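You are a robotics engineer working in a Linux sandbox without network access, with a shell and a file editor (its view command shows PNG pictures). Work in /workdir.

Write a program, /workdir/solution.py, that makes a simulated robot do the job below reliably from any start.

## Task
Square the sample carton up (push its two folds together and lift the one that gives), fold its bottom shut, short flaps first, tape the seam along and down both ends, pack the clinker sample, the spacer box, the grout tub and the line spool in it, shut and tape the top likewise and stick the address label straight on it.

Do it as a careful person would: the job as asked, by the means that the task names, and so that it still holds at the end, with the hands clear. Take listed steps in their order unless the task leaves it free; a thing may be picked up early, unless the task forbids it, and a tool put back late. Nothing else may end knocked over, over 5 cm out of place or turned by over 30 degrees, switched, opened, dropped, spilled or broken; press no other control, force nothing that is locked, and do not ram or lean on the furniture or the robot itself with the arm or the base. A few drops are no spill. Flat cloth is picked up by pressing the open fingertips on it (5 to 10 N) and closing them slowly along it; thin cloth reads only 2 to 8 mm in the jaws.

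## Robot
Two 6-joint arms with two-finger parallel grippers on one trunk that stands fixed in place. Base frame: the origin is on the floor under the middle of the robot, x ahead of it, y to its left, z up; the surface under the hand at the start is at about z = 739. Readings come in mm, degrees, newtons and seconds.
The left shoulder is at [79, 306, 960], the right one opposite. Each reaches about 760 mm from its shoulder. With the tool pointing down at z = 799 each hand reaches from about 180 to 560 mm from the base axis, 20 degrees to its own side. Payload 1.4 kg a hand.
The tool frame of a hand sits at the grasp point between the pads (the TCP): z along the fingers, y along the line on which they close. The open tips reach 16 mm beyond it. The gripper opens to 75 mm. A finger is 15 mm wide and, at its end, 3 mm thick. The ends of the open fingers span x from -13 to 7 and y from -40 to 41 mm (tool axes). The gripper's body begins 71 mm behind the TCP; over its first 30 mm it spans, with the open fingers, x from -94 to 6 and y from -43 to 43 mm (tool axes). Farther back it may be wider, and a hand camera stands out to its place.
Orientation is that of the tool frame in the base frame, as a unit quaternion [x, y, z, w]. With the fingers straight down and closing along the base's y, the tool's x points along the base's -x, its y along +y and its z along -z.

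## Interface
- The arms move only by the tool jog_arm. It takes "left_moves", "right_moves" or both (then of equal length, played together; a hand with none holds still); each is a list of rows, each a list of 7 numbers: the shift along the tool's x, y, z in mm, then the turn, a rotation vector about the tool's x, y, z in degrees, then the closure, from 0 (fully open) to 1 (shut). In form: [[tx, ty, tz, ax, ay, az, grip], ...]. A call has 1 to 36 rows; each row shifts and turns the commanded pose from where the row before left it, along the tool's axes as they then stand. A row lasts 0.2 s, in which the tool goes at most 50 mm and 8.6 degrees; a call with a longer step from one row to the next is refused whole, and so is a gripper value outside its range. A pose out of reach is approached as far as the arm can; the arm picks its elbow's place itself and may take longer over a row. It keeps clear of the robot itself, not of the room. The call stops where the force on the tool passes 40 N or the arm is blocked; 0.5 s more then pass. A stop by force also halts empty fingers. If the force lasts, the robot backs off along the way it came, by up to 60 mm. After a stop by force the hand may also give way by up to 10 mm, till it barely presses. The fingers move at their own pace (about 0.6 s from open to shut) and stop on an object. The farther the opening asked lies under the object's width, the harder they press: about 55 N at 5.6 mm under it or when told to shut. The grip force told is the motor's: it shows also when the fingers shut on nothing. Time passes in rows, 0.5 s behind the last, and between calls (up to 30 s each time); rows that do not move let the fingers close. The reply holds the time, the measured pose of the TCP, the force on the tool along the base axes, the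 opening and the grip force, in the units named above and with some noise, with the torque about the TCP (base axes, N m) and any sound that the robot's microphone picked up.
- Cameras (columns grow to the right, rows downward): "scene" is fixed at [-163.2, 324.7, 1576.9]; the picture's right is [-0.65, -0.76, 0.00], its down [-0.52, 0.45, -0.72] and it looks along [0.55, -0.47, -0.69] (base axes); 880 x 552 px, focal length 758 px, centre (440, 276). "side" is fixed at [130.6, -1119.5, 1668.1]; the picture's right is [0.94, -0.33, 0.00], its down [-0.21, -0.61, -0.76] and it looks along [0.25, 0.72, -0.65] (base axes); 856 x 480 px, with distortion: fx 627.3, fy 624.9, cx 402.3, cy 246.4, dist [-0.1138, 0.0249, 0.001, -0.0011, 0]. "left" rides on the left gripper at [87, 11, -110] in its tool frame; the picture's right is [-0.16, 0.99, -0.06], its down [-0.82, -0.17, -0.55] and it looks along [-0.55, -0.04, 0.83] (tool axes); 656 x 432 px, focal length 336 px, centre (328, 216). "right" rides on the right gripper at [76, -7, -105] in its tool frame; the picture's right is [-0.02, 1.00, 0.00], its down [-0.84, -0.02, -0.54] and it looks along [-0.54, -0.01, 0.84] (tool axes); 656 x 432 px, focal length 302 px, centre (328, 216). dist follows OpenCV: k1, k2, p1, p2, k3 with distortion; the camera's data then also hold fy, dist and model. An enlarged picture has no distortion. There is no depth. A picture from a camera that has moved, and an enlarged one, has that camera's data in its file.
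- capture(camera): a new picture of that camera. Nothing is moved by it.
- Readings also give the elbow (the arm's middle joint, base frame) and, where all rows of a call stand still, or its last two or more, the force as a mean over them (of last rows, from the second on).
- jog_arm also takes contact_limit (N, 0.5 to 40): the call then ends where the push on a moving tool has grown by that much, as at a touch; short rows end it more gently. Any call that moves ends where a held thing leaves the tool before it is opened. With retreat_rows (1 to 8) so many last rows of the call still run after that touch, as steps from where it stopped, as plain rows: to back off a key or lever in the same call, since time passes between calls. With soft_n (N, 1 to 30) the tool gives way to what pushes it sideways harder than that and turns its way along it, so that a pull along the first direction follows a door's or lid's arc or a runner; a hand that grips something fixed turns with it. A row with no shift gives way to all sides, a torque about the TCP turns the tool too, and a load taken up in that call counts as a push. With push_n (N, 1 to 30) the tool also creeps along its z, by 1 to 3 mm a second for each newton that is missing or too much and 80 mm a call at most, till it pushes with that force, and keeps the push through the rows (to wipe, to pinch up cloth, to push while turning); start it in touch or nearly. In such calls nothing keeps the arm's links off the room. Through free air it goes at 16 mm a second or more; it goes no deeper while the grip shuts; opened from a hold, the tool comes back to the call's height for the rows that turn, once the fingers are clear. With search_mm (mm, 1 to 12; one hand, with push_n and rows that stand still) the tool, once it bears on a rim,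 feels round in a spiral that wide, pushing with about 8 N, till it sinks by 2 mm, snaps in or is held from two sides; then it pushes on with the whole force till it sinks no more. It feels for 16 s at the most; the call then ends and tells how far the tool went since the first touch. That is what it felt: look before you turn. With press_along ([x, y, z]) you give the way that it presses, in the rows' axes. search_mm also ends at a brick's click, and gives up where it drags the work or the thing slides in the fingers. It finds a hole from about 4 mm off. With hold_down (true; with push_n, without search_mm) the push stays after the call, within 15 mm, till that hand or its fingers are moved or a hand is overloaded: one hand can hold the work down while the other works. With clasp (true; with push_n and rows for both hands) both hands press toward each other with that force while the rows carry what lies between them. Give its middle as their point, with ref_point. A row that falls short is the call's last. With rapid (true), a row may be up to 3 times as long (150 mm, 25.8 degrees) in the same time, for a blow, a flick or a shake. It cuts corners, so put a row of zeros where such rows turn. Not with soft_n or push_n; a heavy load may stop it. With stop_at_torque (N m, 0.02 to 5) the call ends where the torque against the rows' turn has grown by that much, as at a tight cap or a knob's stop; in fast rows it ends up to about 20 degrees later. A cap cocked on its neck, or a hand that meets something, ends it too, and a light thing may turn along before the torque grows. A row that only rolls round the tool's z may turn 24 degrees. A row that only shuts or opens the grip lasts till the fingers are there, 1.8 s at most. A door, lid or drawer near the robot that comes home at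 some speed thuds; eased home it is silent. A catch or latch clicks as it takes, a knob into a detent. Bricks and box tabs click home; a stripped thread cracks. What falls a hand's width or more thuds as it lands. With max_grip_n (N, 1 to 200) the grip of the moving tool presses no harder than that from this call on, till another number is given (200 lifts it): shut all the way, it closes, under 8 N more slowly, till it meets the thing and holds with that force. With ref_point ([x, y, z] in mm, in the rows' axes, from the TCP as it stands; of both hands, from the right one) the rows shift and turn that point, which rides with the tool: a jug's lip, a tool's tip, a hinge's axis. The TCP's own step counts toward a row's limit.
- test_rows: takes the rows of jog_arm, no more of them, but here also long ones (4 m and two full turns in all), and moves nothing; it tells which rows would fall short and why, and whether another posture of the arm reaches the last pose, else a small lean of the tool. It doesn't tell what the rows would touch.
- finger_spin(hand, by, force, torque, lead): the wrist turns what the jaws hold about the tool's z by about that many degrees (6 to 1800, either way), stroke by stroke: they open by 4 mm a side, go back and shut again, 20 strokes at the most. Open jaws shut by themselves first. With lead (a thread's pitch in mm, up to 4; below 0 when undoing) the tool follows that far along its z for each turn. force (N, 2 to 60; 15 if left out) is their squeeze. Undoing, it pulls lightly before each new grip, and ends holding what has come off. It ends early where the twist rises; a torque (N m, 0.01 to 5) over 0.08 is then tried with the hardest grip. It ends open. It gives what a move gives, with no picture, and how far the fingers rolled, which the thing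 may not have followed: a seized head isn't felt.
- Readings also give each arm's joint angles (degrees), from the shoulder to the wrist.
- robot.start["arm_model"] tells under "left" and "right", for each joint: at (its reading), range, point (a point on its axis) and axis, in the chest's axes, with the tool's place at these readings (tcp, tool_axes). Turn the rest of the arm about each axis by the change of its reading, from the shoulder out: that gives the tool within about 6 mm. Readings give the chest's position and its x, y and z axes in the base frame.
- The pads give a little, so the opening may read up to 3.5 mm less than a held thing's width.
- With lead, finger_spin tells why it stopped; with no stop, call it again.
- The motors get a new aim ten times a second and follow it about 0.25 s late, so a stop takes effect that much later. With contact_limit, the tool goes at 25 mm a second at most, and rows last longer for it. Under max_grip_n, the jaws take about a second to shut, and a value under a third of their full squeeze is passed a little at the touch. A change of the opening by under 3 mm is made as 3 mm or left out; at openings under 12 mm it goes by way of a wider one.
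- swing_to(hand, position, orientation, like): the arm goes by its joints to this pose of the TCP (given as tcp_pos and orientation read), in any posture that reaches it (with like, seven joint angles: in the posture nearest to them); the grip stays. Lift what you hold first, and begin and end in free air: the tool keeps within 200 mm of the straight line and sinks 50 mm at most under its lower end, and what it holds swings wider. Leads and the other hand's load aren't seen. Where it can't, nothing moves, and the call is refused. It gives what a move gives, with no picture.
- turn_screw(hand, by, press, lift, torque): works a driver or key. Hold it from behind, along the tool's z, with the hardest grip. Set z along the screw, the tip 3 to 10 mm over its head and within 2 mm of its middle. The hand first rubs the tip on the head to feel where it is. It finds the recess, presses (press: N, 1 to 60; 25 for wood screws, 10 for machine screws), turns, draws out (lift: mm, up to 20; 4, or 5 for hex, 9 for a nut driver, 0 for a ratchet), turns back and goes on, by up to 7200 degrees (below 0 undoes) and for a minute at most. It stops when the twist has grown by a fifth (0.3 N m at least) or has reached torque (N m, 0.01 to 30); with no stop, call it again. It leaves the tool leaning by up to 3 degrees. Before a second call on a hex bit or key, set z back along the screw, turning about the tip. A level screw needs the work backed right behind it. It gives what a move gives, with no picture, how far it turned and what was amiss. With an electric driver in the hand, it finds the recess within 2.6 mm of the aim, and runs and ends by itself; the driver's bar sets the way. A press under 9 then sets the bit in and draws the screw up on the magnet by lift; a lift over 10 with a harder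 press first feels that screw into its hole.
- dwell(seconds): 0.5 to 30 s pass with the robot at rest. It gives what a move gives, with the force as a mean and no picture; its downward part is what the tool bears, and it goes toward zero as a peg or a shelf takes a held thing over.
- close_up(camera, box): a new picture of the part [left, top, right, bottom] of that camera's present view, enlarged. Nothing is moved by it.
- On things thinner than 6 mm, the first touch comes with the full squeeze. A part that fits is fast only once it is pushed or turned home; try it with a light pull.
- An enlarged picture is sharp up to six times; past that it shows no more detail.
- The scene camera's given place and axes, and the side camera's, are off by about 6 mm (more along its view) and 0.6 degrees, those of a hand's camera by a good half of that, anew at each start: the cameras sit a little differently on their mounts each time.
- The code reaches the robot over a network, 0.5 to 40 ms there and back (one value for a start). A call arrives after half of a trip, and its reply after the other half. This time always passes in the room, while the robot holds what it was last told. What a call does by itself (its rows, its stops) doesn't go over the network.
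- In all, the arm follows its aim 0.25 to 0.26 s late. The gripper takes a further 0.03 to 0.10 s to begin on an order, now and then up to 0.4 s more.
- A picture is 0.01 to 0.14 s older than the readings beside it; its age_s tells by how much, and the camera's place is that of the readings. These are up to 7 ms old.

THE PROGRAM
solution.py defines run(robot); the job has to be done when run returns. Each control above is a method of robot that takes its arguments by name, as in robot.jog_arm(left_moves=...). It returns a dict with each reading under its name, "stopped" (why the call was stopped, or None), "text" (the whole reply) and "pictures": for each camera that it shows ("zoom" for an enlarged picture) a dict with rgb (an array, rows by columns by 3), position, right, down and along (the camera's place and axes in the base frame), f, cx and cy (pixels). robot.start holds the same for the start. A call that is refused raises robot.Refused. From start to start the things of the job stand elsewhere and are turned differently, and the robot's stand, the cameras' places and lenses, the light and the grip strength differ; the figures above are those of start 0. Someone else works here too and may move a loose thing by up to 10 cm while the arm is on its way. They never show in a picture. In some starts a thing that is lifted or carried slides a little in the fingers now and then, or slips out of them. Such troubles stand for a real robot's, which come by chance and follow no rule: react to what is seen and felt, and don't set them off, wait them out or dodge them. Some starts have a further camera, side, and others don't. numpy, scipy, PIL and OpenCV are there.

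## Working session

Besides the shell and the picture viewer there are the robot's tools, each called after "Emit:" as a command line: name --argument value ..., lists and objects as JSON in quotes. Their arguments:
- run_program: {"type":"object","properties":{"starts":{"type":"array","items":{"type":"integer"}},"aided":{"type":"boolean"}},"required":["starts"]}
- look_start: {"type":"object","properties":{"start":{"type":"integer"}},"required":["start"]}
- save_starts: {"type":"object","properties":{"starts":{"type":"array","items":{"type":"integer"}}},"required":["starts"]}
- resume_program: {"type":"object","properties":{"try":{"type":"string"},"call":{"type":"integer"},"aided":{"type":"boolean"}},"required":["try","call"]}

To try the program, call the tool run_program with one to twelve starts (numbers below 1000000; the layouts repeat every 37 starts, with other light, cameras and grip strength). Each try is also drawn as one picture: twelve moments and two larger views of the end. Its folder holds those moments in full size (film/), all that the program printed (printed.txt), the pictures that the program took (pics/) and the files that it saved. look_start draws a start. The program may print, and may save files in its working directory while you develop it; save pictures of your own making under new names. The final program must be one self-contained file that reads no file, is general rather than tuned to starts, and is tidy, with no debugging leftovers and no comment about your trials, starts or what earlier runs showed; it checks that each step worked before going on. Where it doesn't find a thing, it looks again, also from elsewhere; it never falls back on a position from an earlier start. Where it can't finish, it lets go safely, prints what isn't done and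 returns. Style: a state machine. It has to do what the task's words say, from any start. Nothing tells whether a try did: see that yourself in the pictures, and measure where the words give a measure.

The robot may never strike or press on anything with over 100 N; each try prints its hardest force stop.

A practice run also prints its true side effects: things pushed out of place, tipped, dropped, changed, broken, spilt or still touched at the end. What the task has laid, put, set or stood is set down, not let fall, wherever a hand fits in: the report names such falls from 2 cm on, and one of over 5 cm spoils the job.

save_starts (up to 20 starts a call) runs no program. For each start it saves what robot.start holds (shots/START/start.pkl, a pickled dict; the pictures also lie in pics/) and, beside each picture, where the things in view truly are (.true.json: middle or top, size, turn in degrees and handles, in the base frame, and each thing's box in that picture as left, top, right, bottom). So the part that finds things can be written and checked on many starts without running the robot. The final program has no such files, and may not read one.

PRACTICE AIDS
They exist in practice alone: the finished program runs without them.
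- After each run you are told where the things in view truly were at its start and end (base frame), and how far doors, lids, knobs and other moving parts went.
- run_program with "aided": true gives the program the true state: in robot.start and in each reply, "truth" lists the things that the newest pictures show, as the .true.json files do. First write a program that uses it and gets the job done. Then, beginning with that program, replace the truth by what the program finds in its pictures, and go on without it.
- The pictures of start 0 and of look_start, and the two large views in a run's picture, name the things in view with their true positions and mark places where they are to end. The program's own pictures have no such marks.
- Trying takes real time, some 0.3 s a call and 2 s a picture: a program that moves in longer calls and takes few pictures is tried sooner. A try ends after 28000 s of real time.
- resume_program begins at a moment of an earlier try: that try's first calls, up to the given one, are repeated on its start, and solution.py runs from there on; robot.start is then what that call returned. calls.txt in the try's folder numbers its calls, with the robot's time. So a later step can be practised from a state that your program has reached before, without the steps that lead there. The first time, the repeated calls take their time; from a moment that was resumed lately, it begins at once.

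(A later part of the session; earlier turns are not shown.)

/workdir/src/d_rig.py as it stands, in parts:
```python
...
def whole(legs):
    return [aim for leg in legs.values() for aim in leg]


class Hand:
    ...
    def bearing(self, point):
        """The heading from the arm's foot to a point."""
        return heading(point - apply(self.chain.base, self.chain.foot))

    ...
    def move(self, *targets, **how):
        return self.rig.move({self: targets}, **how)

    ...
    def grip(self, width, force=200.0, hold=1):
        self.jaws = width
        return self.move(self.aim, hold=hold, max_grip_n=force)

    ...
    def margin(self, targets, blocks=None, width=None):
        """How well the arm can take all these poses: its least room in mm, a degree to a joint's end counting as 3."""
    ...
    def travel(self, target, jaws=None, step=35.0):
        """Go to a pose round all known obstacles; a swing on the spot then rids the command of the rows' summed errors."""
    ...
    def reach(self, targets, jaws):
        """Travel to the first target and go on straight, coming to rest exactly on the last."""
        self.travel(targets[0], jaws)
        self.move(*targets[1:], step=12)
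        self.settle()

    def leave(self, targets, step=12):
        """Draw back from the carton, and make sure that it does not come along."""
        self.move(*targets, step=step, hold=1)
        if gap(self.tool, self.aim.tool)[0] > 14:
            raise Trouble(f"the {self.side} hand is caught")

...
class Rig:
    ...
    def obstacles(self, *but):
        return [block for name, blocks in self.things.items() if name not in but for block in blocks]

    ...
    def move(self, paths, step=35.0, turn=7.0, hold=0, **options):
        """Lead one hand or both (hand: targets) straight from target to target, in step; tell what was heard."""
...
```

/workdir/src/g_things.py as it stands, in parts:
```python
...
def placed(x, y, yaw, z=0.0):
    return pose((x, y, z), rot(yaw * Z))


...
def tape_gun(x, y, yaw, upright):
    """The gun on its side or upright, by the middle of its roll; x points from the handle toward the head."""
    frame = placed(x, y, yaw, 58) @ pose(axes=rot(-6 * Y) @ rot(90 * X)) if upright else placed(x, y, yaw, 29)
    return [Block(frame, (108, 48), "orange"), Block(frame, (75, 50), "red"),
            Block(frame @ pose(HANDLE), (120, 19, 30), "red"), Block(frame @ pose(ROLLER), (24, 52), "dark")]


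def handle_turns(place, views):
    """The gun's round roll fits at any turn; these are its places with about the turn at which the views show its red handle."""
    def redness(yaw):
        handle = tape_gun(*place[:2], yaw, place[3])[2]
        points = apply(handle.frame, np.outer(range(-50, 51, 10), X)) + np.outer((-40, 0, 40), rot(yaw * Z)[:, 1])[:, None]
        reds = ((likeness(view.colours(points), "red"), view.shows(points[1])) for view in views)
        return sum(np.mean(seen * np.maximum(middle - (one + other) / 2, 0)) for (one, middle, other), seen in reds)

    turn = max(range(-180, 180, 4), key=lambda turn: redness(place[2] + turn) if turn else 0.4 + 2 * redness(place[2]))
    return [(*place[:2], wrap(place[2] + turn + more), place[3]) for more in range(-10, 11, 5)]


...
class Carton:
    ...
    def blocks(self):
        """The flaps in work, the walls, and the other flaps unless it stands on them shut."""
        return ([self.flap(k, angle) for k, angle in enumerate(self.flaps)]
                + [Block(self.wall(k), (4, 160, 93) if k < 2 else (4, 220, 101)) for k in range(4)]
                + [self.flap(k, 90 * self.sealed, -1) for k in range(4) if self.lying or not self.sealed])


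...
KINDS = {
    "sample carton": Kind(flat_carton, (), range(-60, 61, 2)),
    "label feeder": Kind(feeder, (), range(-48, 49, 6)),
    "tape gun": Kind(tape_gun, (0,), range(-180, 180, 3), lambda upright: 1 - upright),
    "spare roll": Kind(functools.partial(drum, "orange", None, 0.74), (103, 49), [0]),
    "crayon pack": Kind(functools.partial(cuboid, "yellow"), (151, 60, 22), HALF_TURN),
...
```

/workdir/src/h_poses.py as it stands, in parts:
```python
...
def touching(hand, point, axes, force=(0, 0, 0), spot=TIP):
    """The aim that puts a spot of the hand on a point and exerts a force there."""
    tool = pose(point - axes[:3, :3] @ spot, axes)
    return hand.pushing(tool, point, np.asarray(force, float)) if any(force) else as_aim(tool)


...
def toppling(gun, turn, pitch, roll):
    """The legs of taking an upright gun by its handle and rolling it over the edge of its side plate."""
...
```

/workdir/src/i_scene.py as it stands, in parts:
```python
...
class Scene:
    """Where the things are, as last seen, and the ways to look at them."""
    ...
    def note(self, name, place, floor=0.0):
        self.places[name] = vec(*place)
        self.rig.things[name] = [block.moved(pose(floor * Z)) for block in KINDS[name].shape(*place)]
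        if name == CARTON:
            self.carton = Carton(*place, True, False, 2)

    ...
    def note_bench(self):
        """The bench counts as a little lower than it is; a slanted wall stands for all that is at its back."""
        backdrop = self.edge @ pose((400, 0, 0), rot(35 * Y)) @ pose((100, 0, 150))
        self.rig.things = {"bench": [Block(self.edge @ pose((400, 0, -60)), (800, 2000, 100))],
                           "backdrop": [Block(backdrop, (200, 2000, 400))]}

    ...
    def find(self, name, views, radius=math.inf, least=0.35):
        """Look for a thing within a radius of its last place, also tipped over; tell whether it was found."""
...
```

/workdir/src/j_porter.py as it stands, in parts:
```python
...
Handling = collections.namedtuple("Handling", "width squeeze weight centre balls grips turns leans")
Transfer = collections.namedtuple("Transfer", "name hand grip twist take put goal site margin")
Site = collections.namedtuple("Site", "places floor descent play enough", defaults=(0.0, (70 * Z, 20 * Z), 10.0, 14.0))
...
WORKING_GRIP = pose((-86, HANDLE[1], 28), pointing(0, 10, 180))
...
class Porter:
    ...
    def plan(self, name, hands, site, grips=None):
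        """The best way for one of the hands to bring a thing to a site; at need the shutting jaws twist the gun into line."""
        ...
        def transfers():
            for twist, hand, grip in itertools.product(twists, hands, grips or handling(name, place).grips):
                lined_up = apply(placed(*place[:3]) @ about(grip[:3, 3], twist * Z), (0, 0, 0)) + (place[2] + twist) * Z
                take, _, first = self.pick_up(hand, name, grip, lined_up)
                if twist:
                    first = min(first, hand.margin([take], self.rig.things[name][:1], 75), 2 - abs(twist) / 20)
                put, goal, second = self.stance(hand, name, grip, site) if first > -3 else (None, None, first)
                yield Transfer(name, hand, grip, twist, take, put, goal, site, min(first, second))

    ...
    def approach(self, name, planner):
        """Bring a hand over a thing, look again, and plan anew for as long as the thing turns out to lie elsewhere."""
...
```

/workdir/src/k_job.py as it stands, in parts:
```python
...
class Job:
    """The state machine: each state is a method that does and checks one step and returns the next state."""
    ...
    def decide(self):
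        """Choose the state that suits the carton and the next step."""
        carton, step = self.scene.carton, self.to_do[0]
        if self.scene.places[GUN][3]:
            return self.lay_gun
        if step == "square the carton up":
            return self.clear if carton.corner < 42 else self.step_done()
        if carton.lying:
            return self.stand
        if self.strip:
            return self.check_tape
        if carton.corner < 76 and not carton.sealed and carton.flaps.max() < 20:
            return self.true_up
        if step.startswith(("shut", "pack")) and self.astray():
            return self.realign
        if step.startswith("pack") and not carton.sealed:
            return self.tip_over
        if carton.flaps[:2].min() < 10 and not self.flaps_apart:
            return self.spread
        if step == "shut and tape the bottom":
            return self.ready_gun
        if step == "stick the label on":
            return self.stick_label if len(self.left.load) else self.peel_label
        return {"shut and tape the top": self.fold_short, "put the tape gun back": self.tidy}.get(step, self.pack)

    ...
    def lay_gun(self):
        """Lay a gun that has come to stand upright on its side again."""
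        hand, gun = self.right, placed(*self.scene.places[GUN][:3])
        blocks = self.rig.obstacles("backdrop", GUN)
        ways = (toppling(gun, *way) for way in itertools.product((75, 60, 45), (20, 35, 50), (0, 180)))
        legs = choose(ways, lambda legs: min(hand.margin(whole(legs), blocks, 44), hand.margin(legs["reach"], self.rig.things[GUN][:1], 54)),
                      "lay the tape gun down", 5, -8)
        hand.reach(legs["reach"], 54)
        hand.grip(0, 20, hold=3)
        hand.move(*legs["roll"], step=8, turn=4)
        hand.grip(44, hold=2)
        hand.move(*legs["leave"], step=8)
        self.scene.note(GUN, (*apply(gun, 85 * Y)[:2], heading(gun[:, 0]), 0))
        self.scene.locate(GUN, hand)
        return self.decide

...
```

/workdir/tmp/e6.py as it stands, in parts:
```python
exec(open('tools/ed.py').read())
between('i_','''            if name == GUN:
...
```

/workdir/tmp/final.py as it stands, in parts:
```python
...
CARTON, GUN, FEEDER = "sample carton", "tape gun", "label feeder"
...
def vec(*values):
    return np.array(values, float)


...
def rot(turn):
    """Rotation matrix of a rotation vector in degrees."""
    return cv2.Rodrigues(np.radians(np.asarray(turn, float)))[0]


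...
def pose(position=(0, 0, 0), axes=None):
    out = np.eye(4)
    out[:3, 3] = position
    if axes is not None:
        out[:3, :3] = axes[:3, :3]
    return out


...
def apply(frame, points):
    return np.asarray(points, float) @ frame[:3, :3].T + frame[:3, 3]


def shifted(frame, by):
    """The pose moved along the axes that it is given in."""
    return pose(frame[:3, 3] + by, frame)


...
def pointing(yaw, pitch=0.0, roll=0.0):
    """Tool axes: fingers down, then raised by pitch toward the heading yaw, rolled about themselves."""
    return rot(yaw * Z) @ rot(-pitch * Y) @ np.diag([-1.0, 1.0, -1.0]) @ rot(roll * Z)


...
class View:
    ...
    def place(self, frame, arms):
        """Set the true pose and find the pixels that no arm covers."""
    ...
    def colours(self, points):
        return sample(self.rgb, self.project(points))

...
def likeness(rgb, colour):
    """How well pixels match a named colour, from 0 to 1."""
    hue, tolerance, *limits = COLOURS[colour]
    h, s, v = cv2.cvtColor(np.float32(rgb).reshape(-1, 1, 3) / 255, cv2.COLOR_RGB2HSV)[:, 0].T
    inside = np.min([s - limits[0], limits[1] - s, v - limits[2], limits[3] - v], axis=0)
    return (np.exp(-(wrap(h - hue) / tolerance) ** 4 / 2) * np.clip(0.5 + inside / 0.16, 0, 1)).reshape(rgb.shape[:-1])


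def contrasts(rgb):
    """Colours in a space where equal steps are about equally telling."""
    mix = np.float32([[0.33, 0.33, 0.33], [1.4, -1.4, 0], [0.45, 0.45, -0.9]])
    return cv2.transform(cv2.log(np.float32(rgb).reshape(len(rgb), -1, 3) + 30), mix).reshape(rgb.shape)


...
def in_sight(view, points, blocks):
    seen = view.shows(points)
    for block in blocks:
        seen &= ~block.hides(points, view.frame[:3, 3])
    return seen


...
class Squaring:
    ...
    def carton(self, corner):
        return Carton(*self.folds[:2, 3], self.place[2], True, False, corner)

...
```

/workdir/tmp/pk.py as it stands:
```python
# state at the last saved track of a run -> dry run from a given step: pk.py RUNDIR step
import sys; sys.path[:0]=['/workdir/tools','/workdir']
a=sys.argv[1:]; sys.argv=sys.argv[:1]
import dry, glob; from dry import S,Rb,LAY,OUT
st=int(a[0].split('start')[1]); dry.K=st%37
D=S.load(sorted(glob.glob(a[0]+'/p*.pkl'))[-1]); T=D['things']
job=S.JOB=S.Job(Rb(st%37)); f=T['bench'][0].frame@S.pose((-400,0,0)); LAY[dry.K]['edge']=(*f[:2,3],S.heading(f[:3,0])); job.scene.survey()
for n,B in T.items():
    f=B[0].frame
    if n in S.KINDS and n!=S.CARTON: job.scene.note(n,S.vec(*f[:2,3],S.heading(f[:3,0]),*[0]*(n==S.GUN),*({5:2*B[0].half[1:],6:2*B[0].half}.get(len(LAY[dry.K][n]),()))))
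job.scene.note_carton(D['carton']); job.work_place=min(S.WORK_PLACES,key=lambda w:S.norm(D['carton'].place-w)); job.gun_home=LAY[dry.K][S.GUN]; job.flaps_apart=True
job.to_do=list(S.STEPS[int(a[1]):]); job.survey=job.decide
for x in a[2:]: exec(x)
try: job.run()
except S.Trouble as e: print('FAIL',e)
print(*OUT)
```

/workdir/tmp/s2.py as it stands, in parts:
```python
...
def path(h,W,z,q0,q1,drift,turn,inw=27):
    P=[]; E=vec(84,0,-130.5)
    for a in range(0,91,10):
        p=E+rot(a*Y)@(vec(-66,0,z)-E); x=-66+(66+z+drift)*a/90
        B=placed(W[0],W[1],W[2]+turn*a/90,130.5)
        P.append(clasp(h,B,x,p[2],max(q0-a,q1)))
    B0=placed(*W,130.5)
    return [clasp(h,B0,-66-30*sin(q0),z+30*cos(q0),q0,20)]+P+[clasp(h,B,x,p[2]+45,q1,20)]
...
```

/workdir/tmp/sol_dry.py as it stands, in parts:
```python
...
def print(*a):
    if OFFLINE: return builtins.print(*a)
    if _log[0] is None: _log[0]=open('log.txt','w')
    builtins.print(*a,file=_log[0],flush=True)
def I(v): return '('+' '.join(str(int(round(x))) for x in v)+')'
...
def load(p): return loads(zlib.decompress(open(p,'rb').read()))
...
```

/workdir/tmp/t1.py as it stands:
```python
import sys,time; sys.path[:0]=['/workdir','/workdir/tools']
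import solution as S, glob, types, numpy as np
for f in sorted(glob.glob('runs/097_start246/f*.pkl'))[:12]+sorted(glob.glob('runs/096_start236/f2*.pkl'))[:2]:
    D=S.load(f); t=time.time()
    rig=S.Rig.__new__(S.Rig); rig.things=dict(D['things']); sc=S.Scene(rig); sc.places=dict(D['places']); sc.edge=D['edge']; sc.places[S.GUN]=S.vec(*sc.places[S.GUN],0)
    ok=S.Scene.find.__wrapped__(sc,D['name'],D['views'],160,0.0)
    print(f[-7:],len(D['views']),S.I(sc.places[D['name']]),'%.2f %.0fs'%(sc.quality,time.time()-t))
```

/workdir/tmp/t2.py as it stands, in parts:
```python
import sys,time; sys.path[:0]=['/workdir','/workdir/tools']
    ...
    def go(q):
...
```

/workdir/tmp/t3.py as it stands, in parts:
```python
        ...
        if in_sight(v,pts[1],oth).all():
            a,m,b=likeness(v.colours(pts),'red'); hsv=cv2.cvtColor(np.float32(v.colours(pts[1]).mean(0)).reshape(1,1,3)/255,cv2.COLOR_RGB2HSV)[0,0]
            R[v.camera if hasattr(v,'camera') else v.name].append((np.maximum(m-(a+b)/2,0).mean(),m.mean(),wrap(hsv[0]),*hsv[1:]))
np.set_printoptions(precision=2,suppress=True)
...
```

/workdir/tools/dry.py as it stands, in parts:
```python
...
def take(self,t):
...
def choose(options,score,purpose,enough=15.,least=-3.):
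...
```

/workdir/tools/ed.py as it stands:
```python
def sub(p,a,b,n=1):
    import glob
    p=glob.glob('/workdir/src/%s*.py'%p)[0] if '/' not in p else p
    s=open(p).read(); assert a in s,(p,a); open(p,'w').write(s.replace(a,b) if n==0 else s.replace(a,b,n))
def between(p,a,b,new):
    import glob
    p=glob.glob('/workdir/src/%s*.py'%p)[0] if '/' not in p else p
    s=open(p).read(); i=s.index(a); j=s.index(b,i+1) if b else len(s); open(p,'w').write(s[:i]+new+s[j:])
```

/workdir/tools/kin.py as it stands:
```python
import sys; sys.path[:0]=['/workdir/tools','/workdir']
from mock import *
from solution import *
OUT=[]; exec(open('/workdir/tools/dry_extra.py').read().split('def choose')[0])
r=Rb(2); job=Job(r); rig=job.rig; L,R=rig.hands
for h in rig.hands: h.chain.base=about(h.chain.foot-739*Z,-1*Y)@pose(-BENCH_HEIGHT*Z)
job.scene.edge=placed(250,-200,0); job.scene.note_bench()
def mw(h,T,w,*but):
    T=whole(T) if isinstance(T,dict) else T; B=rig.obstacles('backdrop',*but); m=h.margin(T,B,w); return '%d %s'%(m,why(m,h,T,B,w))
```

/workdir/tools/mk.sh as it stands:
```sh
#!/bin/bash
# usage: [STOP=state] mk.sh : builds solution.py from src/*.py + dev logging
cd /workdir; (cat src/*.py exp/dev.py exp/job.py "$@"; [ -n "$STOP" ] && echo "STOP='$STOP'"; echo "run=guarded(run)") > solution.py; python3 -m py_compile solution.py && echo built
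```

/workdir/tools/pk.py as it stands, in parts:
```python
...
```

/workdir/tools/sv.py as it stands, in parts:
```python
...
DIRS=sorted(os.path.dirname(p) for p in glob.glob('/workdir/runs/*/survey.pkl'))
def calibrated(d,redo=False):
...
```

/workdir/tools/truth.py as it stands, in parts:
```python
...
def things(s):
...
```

```bash
cd /workdir && cat > tmp/e7.py <<'EOF'
exec(open('tools/ed.py').read())
sub('g_','(likeness(view.colours(points), "red"), view','(contrasts(view.colours(points))[..., 1], view')
sub('g_','np.maximum(middle - (one + other) / 2, 0))','np.clip(2 * middle - one - other, 0, 1))')
sub('g_','for more in range(-10, 11, 5)]','for more in range(-10, 11, 5) if turn or not more]')
sub('g_','0.4 + 2 * redness','0.4 + 1.5 * redness')
EOF
python3 tmp/e7.py; tools/mk.sh; sed -i "s/a,m,b=likeness(v.colours(pts),'red')/a,m,b=contrasts(v.colours(pts))[...,1]/; s/np.maximum(m-(a+b)\/2,0).mean()/np.clip(2*m-a-b,0,1).mean()/" tmp/t3.py; python3 tmp/t3.py | grep -v '^ '; sed -i "s/vis=sum(v.shows(\(.*\)).mean() for v in V)/vis=sum(S.in_sight(v,\1,D['things'][S.CARTON]+B[:1]).mean() for v in V)/" tmp/t2.py; python3 tmp/t2.py;  python3 tmp/t1.py | tr '\n' ';'
```

```text
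built
left 86 [0.17 0.38 0.61 0.75] 
side 14 [0.92 1.   1.   1.  ] 
scene 12 [1. 1. 1. 1.] 
095_start186/p08.pkl 0.7 (-5 -6 1 0) 0.46 (-5 -5 67 0) 0.47
095_start190/p02.pkl 1.0 (0 0 -1 0) 0.50 (-1 1 89 0) 0.38
095_start216/p05.pkl 1.2 (0 0 0 0) 0.43 (0 0 -5 0) 0.44
096_start229/p08.pkl 0.0 (1 0 126 0) 0.59 (1 0 126 0) 0.58
097_start229/p08.pkl 0.0 (0 0 140 0) 0.55 (0 0 127 0) 0.55
097_start245/p08.pkl 0.0 (1 -1 64 0) 0.55 (1 -1 52 0) 0.47
Counter({(True, True, True): 83, (False, True, False): 15, (True, True, False): 3, (False, False, False): 3})
f04.pkl 3 (548 -706 6 1) 0.57 9s;f05.pkl 4 (548 -706 6 1) 0.51 9s;f06.pkl 5 (548 -706 -175 1) 0.37 9s;f07.pkl 6 (548 -706 6 1) 0.45 9s;f09.pkl 3 (531 -710 5 1) 0.29 9s;f10.pkl 4 (549 -706 6 1) 0.46 9s;f11.pkl 5 (549 -706 6 1) 0.45 10s;f12.pkl 6 (549 -706 6 1) 0.42 9s;f14.pkl 3 (548 -705 6 1) 0.50 9s;f15.pkl 4 (549 -705 6 1) 0.44 9s;f16.pkl 5 (549 -705 7 1) 0.41 9s;f17.pkl 6 (550 -705 7 1) 0.41 9s;f22.pkl 3 (364 -39 -3 79 33 47) 0.53 1s;f23.pkl 4 (364 -39 177 79 33 47) 0.55 1s;
```

```bash
cd /workdir && cat > tmp/e8.py <<'EOF'
exec(open('tools/ed.py').read())
between('g_','''    def redness(yaw):''','''    turn = max(range(-180''','''    def redness(yaw):
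        roll, _, handle, _ = tape_gun(*place[:2], yaw, place[3])
        points = apply(handle.frame, np.outer(range(-50, 51, 10), X)) + np.outer((-40, 0, 40), rot(yaw * Z)[:, 1])[:, None]
        total = 0.0
        for view in views:
            rgb = view.colours(points)
            redder = np.clip(vec(-1, 2, -1) @ contrasts(rgb)[..., 1], 0, 1)
            total += np.mean(redder * (likeness(rgb[1], "red") > 0.15) * in_sight(view, points[1], [roll]))
        return total

''')
EOF
python3 tmp/e8.py; tools/mk.sh; python3 tmp/t2.py;  python3 tmp/t1.py | tr '\n' ';'; ls tools; grep -l "\.find(" tools/*.py tmp/*.py
```

```text
built
095_start216/p05.pkl 1.2 (0 0 0 0) 0.43 (0 0 -5 0) 0.44
Counter({(True, True, True): 85, (False, True, False): 17, (True, True, False): 1, (False, True, True): 1})
f04.pkl 3 (548 -706 6 1) 0.57 9s;f05.pkl 4 (548 -706 6 1) 0.51 9s;f06.pkl 5 (548 -706 6 1) 0.48 9s;f07.pkl 6 (548 -706 6 1) 0.45 9s;f09.pkl 3 (531 -709 6 1) 0.30 9s;f10.pkl 4 (549 -706 6 1) 0.46 8s;f11.pkl 5 (549 -706 6 1) 0.45 9s;f12.pkl 6 (549 -706 6 1) 0.42 9s;f14.pkl 3 (548 -706 6 1) 0.50 9s;f15.pkl 4 (549 -705 6 1) 0.44 9s;f16.pkl 5 (549 -705 7 1) 0.41 9s;f17.pkl 6 (550 -705 7 1) 0.41 10s;f22.pkl 3 (364 -39 -3 79 33 47) 0.53 1s;f23.pkl 4 (364 -39 177 79 33 47) 0.55 1s;ba0.py
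ba1.py
body.py
cam.py
clr.py
draw.py
dry.py
dry_extra.py
ed.py
final.py
fitk.py
gmap.py
gp.py
hold.py
kin.py
last.sh
logs.sh
mk.sh
mock.py
mont.py
pk.py
pmap.py
pv.py
r2.py
r3.py
ra.py
reach.py
res.py
rf.py
simclr.py
sp.py
sq.py
sum.sh
sv.py
tops.py
tr.sh
truth.py
wmap.py
tmp/e2.py
tmp/e3.py
tmp/final.py
tmp/sol_a.py
tmp/sol_dry.py
```

```bash
cd /workdir && cat > tools/fs.py <<'EOF'
# survey finds on the saved surveys vs tmp/lay.pkl
import os; os.environ['OMP_NUM_THREADS']='1'
from sv import *
from multiprocessing import Pool
LAY=pickle.load(open('/workdir/tmp/lay.pkl','rb'))
def one(d):
    k=int(d.split('start')[1])%37; D=calibrated(d); sc=Scene(D['rig']); sc.edge=placed(*LAY[k]['edge']); sc.note_bench()
    for n in list(KINDS)[:3]: Scene.find.__wrapped__(sc,n,D['views'])
    return '%d%s%.2f'%(k,I(sc.places[GUN][:3]-LAY[k][GUN]),sc.quality)
P(*Pool(2).map(one,[d for d in DIRS if os.path.exists('/workdir/tmp/cal_'+os.path.basename(d)+'.pkl')]))
EOF
time python3 tools/fs.py
for p in "549,-705,6,1" "480,-560,40,1" "520,-520,-60,1" "639,-607,91,0" "600,-560,-130,0" "500,-520,160,0"; do echo "$p: $(python3 tmp/pk.py runs/097_start242 7 "job.scene.note(S.GUN,($p))" "job.rig.things.pop('spare roll',0)" "dry.HELD['right']=30 if $(echo $p | cut -d, -f4) else 3" 2>&1 | tail -3 | tr '\n' ' ')"; done
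```

```text
0(-12 7 1)0.69 1(-3 -10 -1)0.67 2(-11 -2 -1)0.65 5(7 -5 0)0.67 6(0 -5 -1)0.68 7(-7 3 0)0.68
549,-705,6,1:     if OFFLINE or STRICT: print(t); raise Halt(t)                                     ^^^^^^^^^^^^^ solution.Halt: no hand can get at the tape gun 
480,-560,40,1:     how, slant = handling(name, self.scene.places[name]), abs(tool[2, 1])                                                               ~~~~^^^^^^ TypeError: 'int' object is not subscriptable 
520,-520,-60,1:     if OFFLINE or STRICT: print(t); raise Halt(t)                                     ^^^^^^^^^^^^^ solution.Halt: no room 
639,-607,91,0:     if OFFLINE or STRICT: print(t); raise Halt(t)                                     ^^^^^^^^^^^^^ solution.Halt: no hand can get at the tape gun 
600,-560,-130,0:     if OFFLINE or STRICT: print(t); raise Halt(t)                                     ^^^^^^^^^^^^^ solution.Halt: no hand can get at the tape gun 
500,-520,160,0:     if OFFLINE or STRICT: print(t); raise Halt(t)                                     ^^^^^^^^^^^^^ solution.Halt: no hand can get at the tape gun 
real	0m28.318s
user	0m53.229s
sys	0m1.221s
```

```bash
cd /workdir && cat > tmp/e9.py <<'EOF'
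exec(open('tools/ed.py').read())
sub('j_p','"name hand grip twist take put goal site margin")','"name hand grip take twist put goal site margin")')
sub('j_p','Transfer(name, hand, grip, twist, take,','Transfer(name, hand, grip, take, twist,')
EOF
python3 tmp/e9.py; tools/mk.sh; sed -i 's/except S.Trouble as e/except (S.Trouble,S.Halt) as e/' tmp/pk.py
cat > tmp/gt.sh <<'EOF'
for p in "$@"; do echo "$p: $(python3 tmp/pk.py runs/097_start242 7 "job.scene.note(S.GUN,($p))" "dry.V=True" "del job.to_do[1:-1]" 2>&1 | tail -3 | tr '\n' ' ' | sed -E 's/(down|miss) [^A-Z]*//g; s/[0-9]+ (FOLD|HOLD|CHECK|REALIGN)\w* //g' | cut -c1-400)"; done
EOF
bash tmp/gt.sh "549,-705,6,1" "480,-560,40,1" "520,-520,-60,1" "639,-607,91,0" "600,-560,-130,0" "500,-520,160,0"
```

```text
built
549,-705,6,1: FAIL no hand can get at the tape gun 0 LAY_GUN 79 TAPE   at tape>ap>approach no hand can get at the tape gun 
480,-560,40,1: 0 LAY_GUN 79 TAPE R:gun/0   CHECK_TAPE 132 TIDY R:gun/0   TIDY The carton is packed, taped and labelled. 
520,-520,-60,1: FAIL no room 0 LAY_GUN [lay the tape g -101 r#8/9:far]   at lay_gun>choose no room 
639,-607,91,0: FAIL no hand can get at the tape gun 71 TAPE   at tape>ap>approach no hand can get at the tape gun 
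600,-560,-130,0: FAIL no hand can get at the tape gun 71 TAPE   at tape>ap>approach no hand can get at the tape gun 
500,-520,160,0: FAIL no hand can get at the tape gun 71 TAPE   at tape>ap>approach no hand can get at the tape gun 
```

```bash
cd /workdir && cat > tmp/e9.py <<'EOF'
exec(open('tools/ed.py').read())
sub('k_','''        if step == "shut and tape the bottom":
            return self.ready_gun''','''        if step.startswith("shut"):
            return self.ready_gun''')
sub('k_','''        return {"shut and tape the top": self.fold_short, "put the tape gun back": self.tidy}.get(step, self.pack)''','''        return self.pack if step.startswith("pack") else self.tidy''')
sub('k_','(75, 60, 45), (20, 35, 50), (0, 180)','(75, 60, 45), (20, 35, 50, 5), (0, 180)')
EOF
python3 tmp/e9.py; tools/mk.sh; bash tmp/gt.sh "549,-705,6,1" "520,-520,-60,1" "520,-520,-25,1" "560,-600,70,1" "639,-607,91,0" "600,-560,-130,0" "500,-520,160,0"
```

```text
built
549,-705,6,1: 0 LAY_GUN 7 READY_GUN R:gun/0   READY_GUN 40 READY_GUN 58 READY_GUN 93 TAPE R:gun/0   CHECK_TAPE 147 TIDY R:gun/0   TIDY The carton is packed, taped and labelled. 
520,-520,-60,1: FAIL no room 0 LAY_GUN [lay the tape g -101 r#8/9:far]   at lay_gun>choose no room 
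520,-520,-25,1: FAIL no room 0 LAY_GUN [lay the tape g -10 r#4/7:wrist-carton]   at lay_gun>choose no room 
560,-600,70,1: FAIL no room 0 LAY_GUN [lay the tape g -193 r#0/9:far]   at lay_gun>choose no room 
639,-607,91,0: FAIL no hand can get at the tape gun 0 READY_GUN   at ready_gun>shift_gun>bring>ap>approach no hand can get at the tape gun 
600,-560,-130,0: 0 READY_GUN R:gun/20   READY_GUN 35 READY_GUN 53 READY_GUN 88 TAPE R:gun/0   CHECK_TAPE 141 TIDY R:gun/0   TIDY The carton is packed, taped and labelled. 
500,-520,160,0: 0 READY_GUN [1] R:gun/25   READY_GUN 34 READY_GUN 52 READY_GUN 87 TAPE R:gun/0   CHECK_TAPE 140 TIDY R:gun/5   TIDY The carton is packed, taped and labelled. 
```

```bash
cd /workdir && cat > tmp/e9.py <<'EOF'
exec(open('tools/ed.py').read())
between('h_','def toppling','def peeling','''def toppling(hand, gun, axes):
    """The legs of easing an upright gun over onto its side plate, by the top of its roll."""
    def at(y, z):
        return touching(hand, apply(gun, (0, y, z)), axes)

    return {"reach": [at(-62, 160), at(-62, 92)], "push": [at(-28, 92), at(50, 103)], "leave": [at(50, 170)]}


''')
between('k_','''        blocks = self.rig.obstacles("backdrop", GUN)
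        ways = (toppling''','''        self.scene.note(GUN, (*apply(gun''','''        ways = (toppling(hand, gun, pointing(hand.bearing(gun[:3, 3]) + aside, pitch, roll))
                for pitch, aside, roll in itertools.product((0, 15, 30, 45), (0, -30, 30), (0, 90, -90, 180)))

        def score(legs):
            return min(hand.margin(whole(legs), self.rig.obstacles("backdrop", GUN), 0), hand.margin(legs["reach"], self.rig.things[GUN], 0))

        legs = choose(ways, score, "lay the tape gun down", 8, -8)
        hand.reach(legs["reach"], 0)
        hand.move(*legs["push"], step=5, hold=2)
        hand.leave(legs["leave"])
''')
EOF
python3 tmp/e9.py; tools/mk.sh; bash tmp/gt.sh "549,-705,6,1" "520,-520,-60,1" "600,-450,123,1" "560,-600,70,1" | cut -c1-120
cat > exp/drop.py <<'EOF'

# dev: let the gun fall in various ways and see it recovered
DROPS=[]
def _dec(self,old=Job.decide):
    if self.scene.places[GUN][3]: return self.lay_gun
    return self.ready_gun if self.to_do[0].startswith('drop') else self.tidy
Job.decide=_dec
def _sv(self,old=Job.survey):
    self.to_do[1:]=['drop %d'%k for k in range(6)]+['put the tape gun back']; out=old(self); self.scene.rig.things[CARTON]=self.scene.carton.blocks(); return out
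Job.survey=_sv
def drop(self):
    k=int(self.to_do[0][-1]); del self.to_do[0]
    if k==5: return self.tidy
    R=self.right; t=self.porter.take(self.porter.approach(GUN, lambda: self.porter.plan(GUN, [R], Site([self.scene.places[GUN]]), [WORKING_GRIP])))
    p=self.scene.places[GUN]; roll,yaws=[(90,(0,-20,20,-40)),(0,(60,45,30)),(30,(-70,-50,-30)),(90,(40,20,0)),(0,(120,90,-110,-90))][k]
    for yaw in yaws:
        T=placed(p[0],p[1],p[2]+yaw,70 if roll==90 else 90)@pose(axes=rot(roll*X))@pose(-29*Z)@t.grip
        if R.margin([T,shifted(T,70*Z)],self.rig.obstacles('backdrop'))>0: break
    else: T=R.aim.tool; roll=yaw='none'
    print('DROP',k,roll,yaw,I(p)); R.travel(shifted(T,70*Z)); R.move(T,step=10); R.grip(60,hold=3); R.move(T@pose(-60*Z),shifted(T@pose(-60*Z),70*Z),step=10); R.grip(0,hold=3)
    return self.recover
Job.fold_short=drop
EOF
tools/mk.sh exp/drop.py
```

```text
built
549,-705,6,1: 0 LAY_GUN 6 READY_GUN R:gun/0   READY_GUN 39 READY_GUN 57 READY_GUN 92 TAPE R:gun/0   CHECK_TAPE 146 TIDY 
520,-520,-60,1: 0 LAY_GUN 5 READY_GUN R:gun/25   READY_GUN 38 READY_GUN 56 READY_GUN 91 TAPE R:gun/0   CHECK_TAPE 143 TI
600,-450,123,1: 0 LAY_GUN 5 READY_GUN [1] R:gun/25   READY_GUN 39 READY_GUN 57 READY_GUN 92 TAPE R:gun/5   CHECK_TAPE 14
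560,-600,70,1: 0 LAY_GUN [lay the tape g 3 r#1/2:fing-pe gun] 5 READY_GUN R:gun/10   READY_GUN 39 READY_GUN 57 READY_GUN
built
```

Emit:
run_program --starts '[246,248,250]'

```text
start 246: the program ran to its end; ended at 529 s after 577 calls; force stops 0; side effects: none; picture: runs/098_start246/film.png
truly, at the start (base frame, mm): clinker sample middle [445.0, -102.0, 759.0], turned -145.0 degrees; sample carton inside top [441.0, -297.0, 831.0], turned -76.0 degrees; spacer box middle [577.0, -12.0, 764.0], turned -16.0 degrees; grout tub middle [637.0, 54.0, 767.0], turned 133.0 degrees; line spool middle [471.0, 38.0, 764.0], turned -10.0 degrees; address label middle [689.0, -52.0, 822.0], turned -90.0 degrees; sample carton left bottom flap middle [392.0, -279.0, 756.0], turned to 0.0 degrees (shut 90.0, open 0.0); sample carton front bottom flap middle [395.0, -309.0, 749.0], turned to 0.0 degrees (shut 90.0, open 0.0); sample carton left wall middle [476.0, -257.0, 756.0], turned to 2.0 degrees (shut 90.0, open 0.0); sample carton back bottom flap middle [434.0, -464.0, 758.0], turned to 0.0 degrees (shut 90.0, open 0.0); sample carton left top flap middle [561.0, -236.0, 756.0], turned to 0.0 degrees (shut 90.0, open 0.0); sample carton front top flap middle [572.0, -264.0, 749.0], turned to 0.0 degrees (shut 90.0, open 0.0); sample carton right bottom flap middle [446.0, -492.0, 752.0], turned to -0.0 degrees (shut 90.0, open 0.0); sample carton back wall middle [523.0, -441.0, 758.0], turned to 178.0 degrees (shut 90.0, open 0.0); sample carton right wall middle [530.0, -471.0, 752.0], turned to 2.0 degrees (shut 90.0, open 0.0); sample carton back top flap middle [611.0, -419.0, 758.0], turned to 0.0 degrees (shut 90.0, open 0.0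)
truly, at the end (base frame, mm): sample carton middle [483.0, -284.0, 749.0], turned -76.0 degrees; clinker sample middle [445.0, -102.0, 759.0], turned -145.0 degrees; sample carton inside top [440.0, -295.0, 831.0], turned -76.0 degrees; spacer box middle [577.0, -12.0, 764.0], turned -16.0 degrees; grout tub middle [637.0, 54.0, 767.0], turned 133.0 degrees; line spool middle [471.0, 38.0, 764.0], turned -10.0 degrees; address label middle [689.0, -52.0, 822.0], turned -90.0 degrees; sample carton back bottom flap middle [432.0, -461.0, 758.0], turned to 0.4 degrees (shut 90.0, open 0.0); sample carton right bottom flap middle [443.0, -489.0, 752.0], turned to -0.0 degrees (shut 90.0, open 0.0); sample carton front bottom flap middle [394.0, -305.0, 749.0], turned to 0.0 degrees (shut 90.0, open 0.0); sample carton left bottom flap middle [391.0, -275.0, 755.0], turned to 0.3 degrees (shut 90.0, open 0.0); sample carton back wall middle [521.0, -440.0, 758.0], turned to 178.0 degrees (shut 90.0, open 0.0); sample carton right wall middle [528.0, -469.0, 752.0], turned to 2.0 degrees (shut 90.0, open 0.0); sample carton left wall middle [476.0, -255.0, 756.0], turned to 2.0 degrees (shut 90.0, open 0.0); red tape gun middle [555.0, -658.0, 776.0], turned -18.0 degrees
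truly, parts that move: sample carton left bottom flap turns from 90 (shut) to 0 (open) degrees: 0 at the start, 0 to 0.3 on the way, 0.3 at the end; sample carton front bottom flap turns from 90 (shut) to 0 (open) degrees: 0 at the start, 0 to 0 on the way, 0 at the end; sample carton left wall turns from 90 (shut) to 0 (open) degrees: 2 at the start, 2 to 2 on the way, 2 at the end; sample carton back bottom flap turns from 90 (shut) to 0 (open) degrees: 0 at the start, 0 to 0.4 on the way, 0.4 at the end; sample carton left top flap turns from 90 (shut) to 0 (open) degrees: 0 at the start, 0 to 0 on the way, 0 at the end; sample carton front top flap turns from 90 (shut) to 0 (open) degrees: 0 at the start, 0 to 0 on the way, 0 at the end; sample carton right bottom flap turns from 90 (shut) to 0 (open) degrees: -0 at the start, -0 to -0 on the way, -0 at the end; sample carton back wall turns from 90 (shut) to 0 (open) degrees: 178 at the start, 178 to 178 on the way, 178 at the end

start 248: the program ran to its end; ended at 728 s after 773 calls; force stops 0; side effects: none; picture: runs/098_start248/film.png
truly, at the start (base frame, mm): sample carton middle [384.0, -142.0, 739.0], turned -71.0 degrees; clinker sample middle [303.0, 86.0, 751.0], turned -57.0 degrees; sample carton inside top [342.0, -156.0, 821.0], turned -71.0 degrees; spacer box middle [436.0, 88.0, 755.0], turned -129.0 degrees; grout tub middle [257.0, 330.0, 757.0], turned -60.0 degrees; line spool middle [317.0, 226.0, 755.0], turned -159.0 degrees; address label middle [447.0, 218.0, 813.0], turned -85.0 degrees; sample carton left bottom flap middle [292.0, -141.0, 746.0], turned to 0.0 degrees (shut 90.0, open 0.0); label feeder middle [473.0, 220.0, 775.0], turned -85.0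 degrees; sample carton front bottom flap middle [298.0, -171.0, 739.0], turned to 0.0 degrees (shut 90.0, open 0.0); sample carton left wall middle [375.0, -114.0, 746.0], turned to 2.0 degrees (shut 90.0, open 0.0); sample carton left top flap middle [458.0, -86.0, 746.0], turned to 0.0 degrees (shut 90.0, open 0.0); sample carton front top flap middle [471.0, -113.0, 739.0], turned to 0.0 degrees (shut 90.0, open 0.0); crayon pack middle [480.0, 346.0, 748.0], turned 1.0 degrees; sample carton back bottom flap middle [349.0, -323.0, 749.0], turned to 0.0 degrees (shut 90.0, open 0.0); sample carton back wall middle [435.0, -294.0, 749.0], turned to 178.0 degrees (shut 90.0, open 0.0)
truly, at the end (base frame, mm): sample carton middle [384.0, -142.0, 739.0], turned -71.0 degrees; clinker sample middle [303.0, 86.0, 751.0], turned -57.0 degrees; sample carton inside top [342.0, -156.0, 821.0], turned -71.0 degrees; spacer box middle [436.0, 88.0, 755.0], turned -129.0 degrees; grout tub middle [257.0, 330.0, 757.0], turned -60.0 degrees; line spool middle [317.0, 226.0, 755.0], turned -159.0 degrees; address label middle [447.0, 218.0, 813.0], turned -85.0 degrees; sample carton right bottom flap middle [362.0, -350.0, 742.0], turned to -0.0 degrees (shut 90.0, open 0.0); sample carton back bottom flap middle [349.0, -323.0, 749.0], turned to 0.0 degrees (shut 90.0, open 0.0); crayon pack middle [480.0, 346.0, 748.0], turned 1.0 degrees; label feeder middle [473.0, 220.0, 775.0], turned -85.0 degrees; sample carton right wall middle [445.0, -322.0, 742.0], turned to 2.0 degrees (shut 90.0, open 0.0); sample carton back wall middle [435.0, -294.0, 749.0], turned to 178.0 degrees (shut 90.0, open 0.0); red tape gun middle [527.0, -582.0, 766.0], turned 41.0 degrees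; sample carton front bottom flap middle [298.0, -171.0, 739.0], turned to 0.0 degrees (shut 90.0, open 0.0); spare tape roll middle [520.0, -698.0, 762.0], turned -86.0 degrees
truly, parts that move: sample carton left bottom flap turns from 90 (shut) to 0 (open) degrees: 0 at the start, 0 to 0 on the way, 0 at the end; sample carton front bottom flap turns from 90 (shut) to 0 (open) degrees: 0 at the start, 0 to 0 on the way, 0 at the end; sample carton left wall turns from 90 (shut) to 0 (open) degrees: 2 at the start, 2 to 2 on the way, 2 at the end; sample carton left top flap turns from 90 (shut) to 0 (open) degrees: 0 at the start, 0 to 0 on the way, 0 at the end; sample carton front top flap turns from 90 (shut) to 0 (open) degrees: 0 at the start, 0 to 0 on the way, 0 at the end; sample carton back bottom flap turns from 90 (shut) to 0 (open) degrees: 0 at the start, 0 to 0 on the way, 0 at the end; sample carton back wall turns from 90 (shut) to 0 (open) degrees: 178 at the start, 178 to 178 on the way, 178 at the end; sample carton right bottom flap turns from 90 (shut) to 0 (open) degrees: -0 at the start, -0 to -0 on the way, -0 at the end

start 250: the program ran to its end; ended at 514 s after 531 calls; force stops 0; side effects: none; picture: runs/098_start250/film.png
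truly, at the start (base frame, mm): sample carton middle [514.0, -209.0, 738.0], turned -110.0 degrees; clinker sample middle [604.0, 153.0, 748.0], turned 12.0 degrees; sample carton inside top [472.0, -193.0, 820.0], turned -110.0 degrees; spacer box middle [441.0, 200.0, 755.0], turned 86.0 degrees; grout tub middle [458.0, 94.0, 756.0], turned -165.0 degrees; line spool middle [406.0, -2.0, 755.0], turned 26.0 degrees; address label middle [620.0, 40.0, 812.0], turned -91.0 degrees; sample carton back bottom flap middle [372.0, -327.0, 748.0], turned to 0.0 degrees (shut 90.0, open 0.0); sample carton front bottom flap middle [428.0, -177.0, 738.0], turned to 0.0 degrees (shut 90.0, open 0.0); sample carton left bottom flap middle [442.0, -150.0, 745.0], turned to 0.0 degrees (shut 90.0, open 0.0); sample carton back wall middle [458.0, -359.0, 748.0], turned to 178.0 degrees (shut 90.0, open 0.0); sample carton left wall middle [524.0, -181.0, 745.0], turned to 2.0 degrees (shut 90.0, open 0.0); sample carton back top flap middle [543.0, -391.0, 748.0], turned to 0.0 degrees (shut 90.0, open 0.0); sample carton front top flap middle [599.0, -241.0, 738.0], turned to 0.0 degrees (shut 90.0, open 0.0); sample carton left top flap middle [606.0, -211.0, 745.0], turned to 0.0 degrees (shut 90.0, open 0.0); crayon pack middle [577.0, 247.0, 748.0], turned 14.0 degrees
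truly, at the end (base frame, mm): sample carton middle [514.0, -209.0, 738.0], turned -111.0 degrees; clinker sample middle [604.0, 153.0, 748.0], turned 12.0 degrees; sample carton inside top [472.0, -193.0, 820.0], turned -111.0 degrees; spacer box middle [441.0, 200.0, 755.0], turned 86.0 degrees; grout tub middle [458.0, 94.0, 756.0], turned -165.0 degrees; line spool middle [406.0, -2.0, 755.0], turned 26.0 degrees; address label middle [620.0, 40.0, 812.0], turned -91.0 degrees; sample carton right bottom flap middle [365.0, -356.0, 741.0], turned to 0.0 degrees (shut 90.0, open 0.0); sample carton back bottom flap middle [372.0, -326.0, 748.0], turned to 0.1 degrees (shut 90.0, open 0.0); sample carton right wall middle [447.0, -387.0, 741.0], turned to 2.0 degrees (shut 90.0, open 0.0); sample carton back wall middle [458.0, -358.0, 748.0], turned to 178.0 degrees (shut 90.0, open 0.0); red tape gun middle [495.0, -639.0, 766.0], turned 16.0 degrees; sample carton right top flap middle [529.0, -417.0, 741.0], turned to 0.0 degrees (shut 90.0, open 0.0); sample carton back top flap middle [543.0, -390.0, 748.0], turned to 0.1 degrees (shut 90.0, open 0.0); crayon pack middle [577.0, 247.0, 748.0], turned 14.0 degrees; sample carton front bottom flap middle [428.0, -176.0, 738.0], turned to -0.0 degrees (shut 90.0, open 0.0)
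truly, parts that move: sample carton back bottom flap turns from 90 (shut) to 0 (open) degrees: 0 at the start, 0 to 0.1 on the way, 0.1 at the end; sample carton front bottom flap turns from 90 (shut) to 0 (open) degrees: 0 at the start, 0 to 0 on the way, -0 at the end; sample carton left bottom flap turns from 90 (shut) to 0 (open) degrees: 0 at the start, 0 to 0.2 on the way, 0.2 at the end; sample carton back wall turns from 90 (shut) to 0 (open) degrees: 178 at the start, 178 to 178 on the way, 178 at the end; sample carton left wall turns from 90 (shut) to 0 (open) degrees: 2 at the start, 2 to 2 on the way, 2 at the end; sample carton back top flap turns from 90 (shut) to 0 (open) degrees: 0 at the start, 0 to 0.1 on the way, 0.1 at the end; sample carton front top flap turns from 90 (shut) to 0 (open) degrees: 0 at the start, 0 to 0.2 on the way, 0.2 at the end; sample carton left top flap turns from 90 (shut) to 0 (open) degrees: 0 at the start, 0 to 0.2 on the way, 0.2 at the end
```

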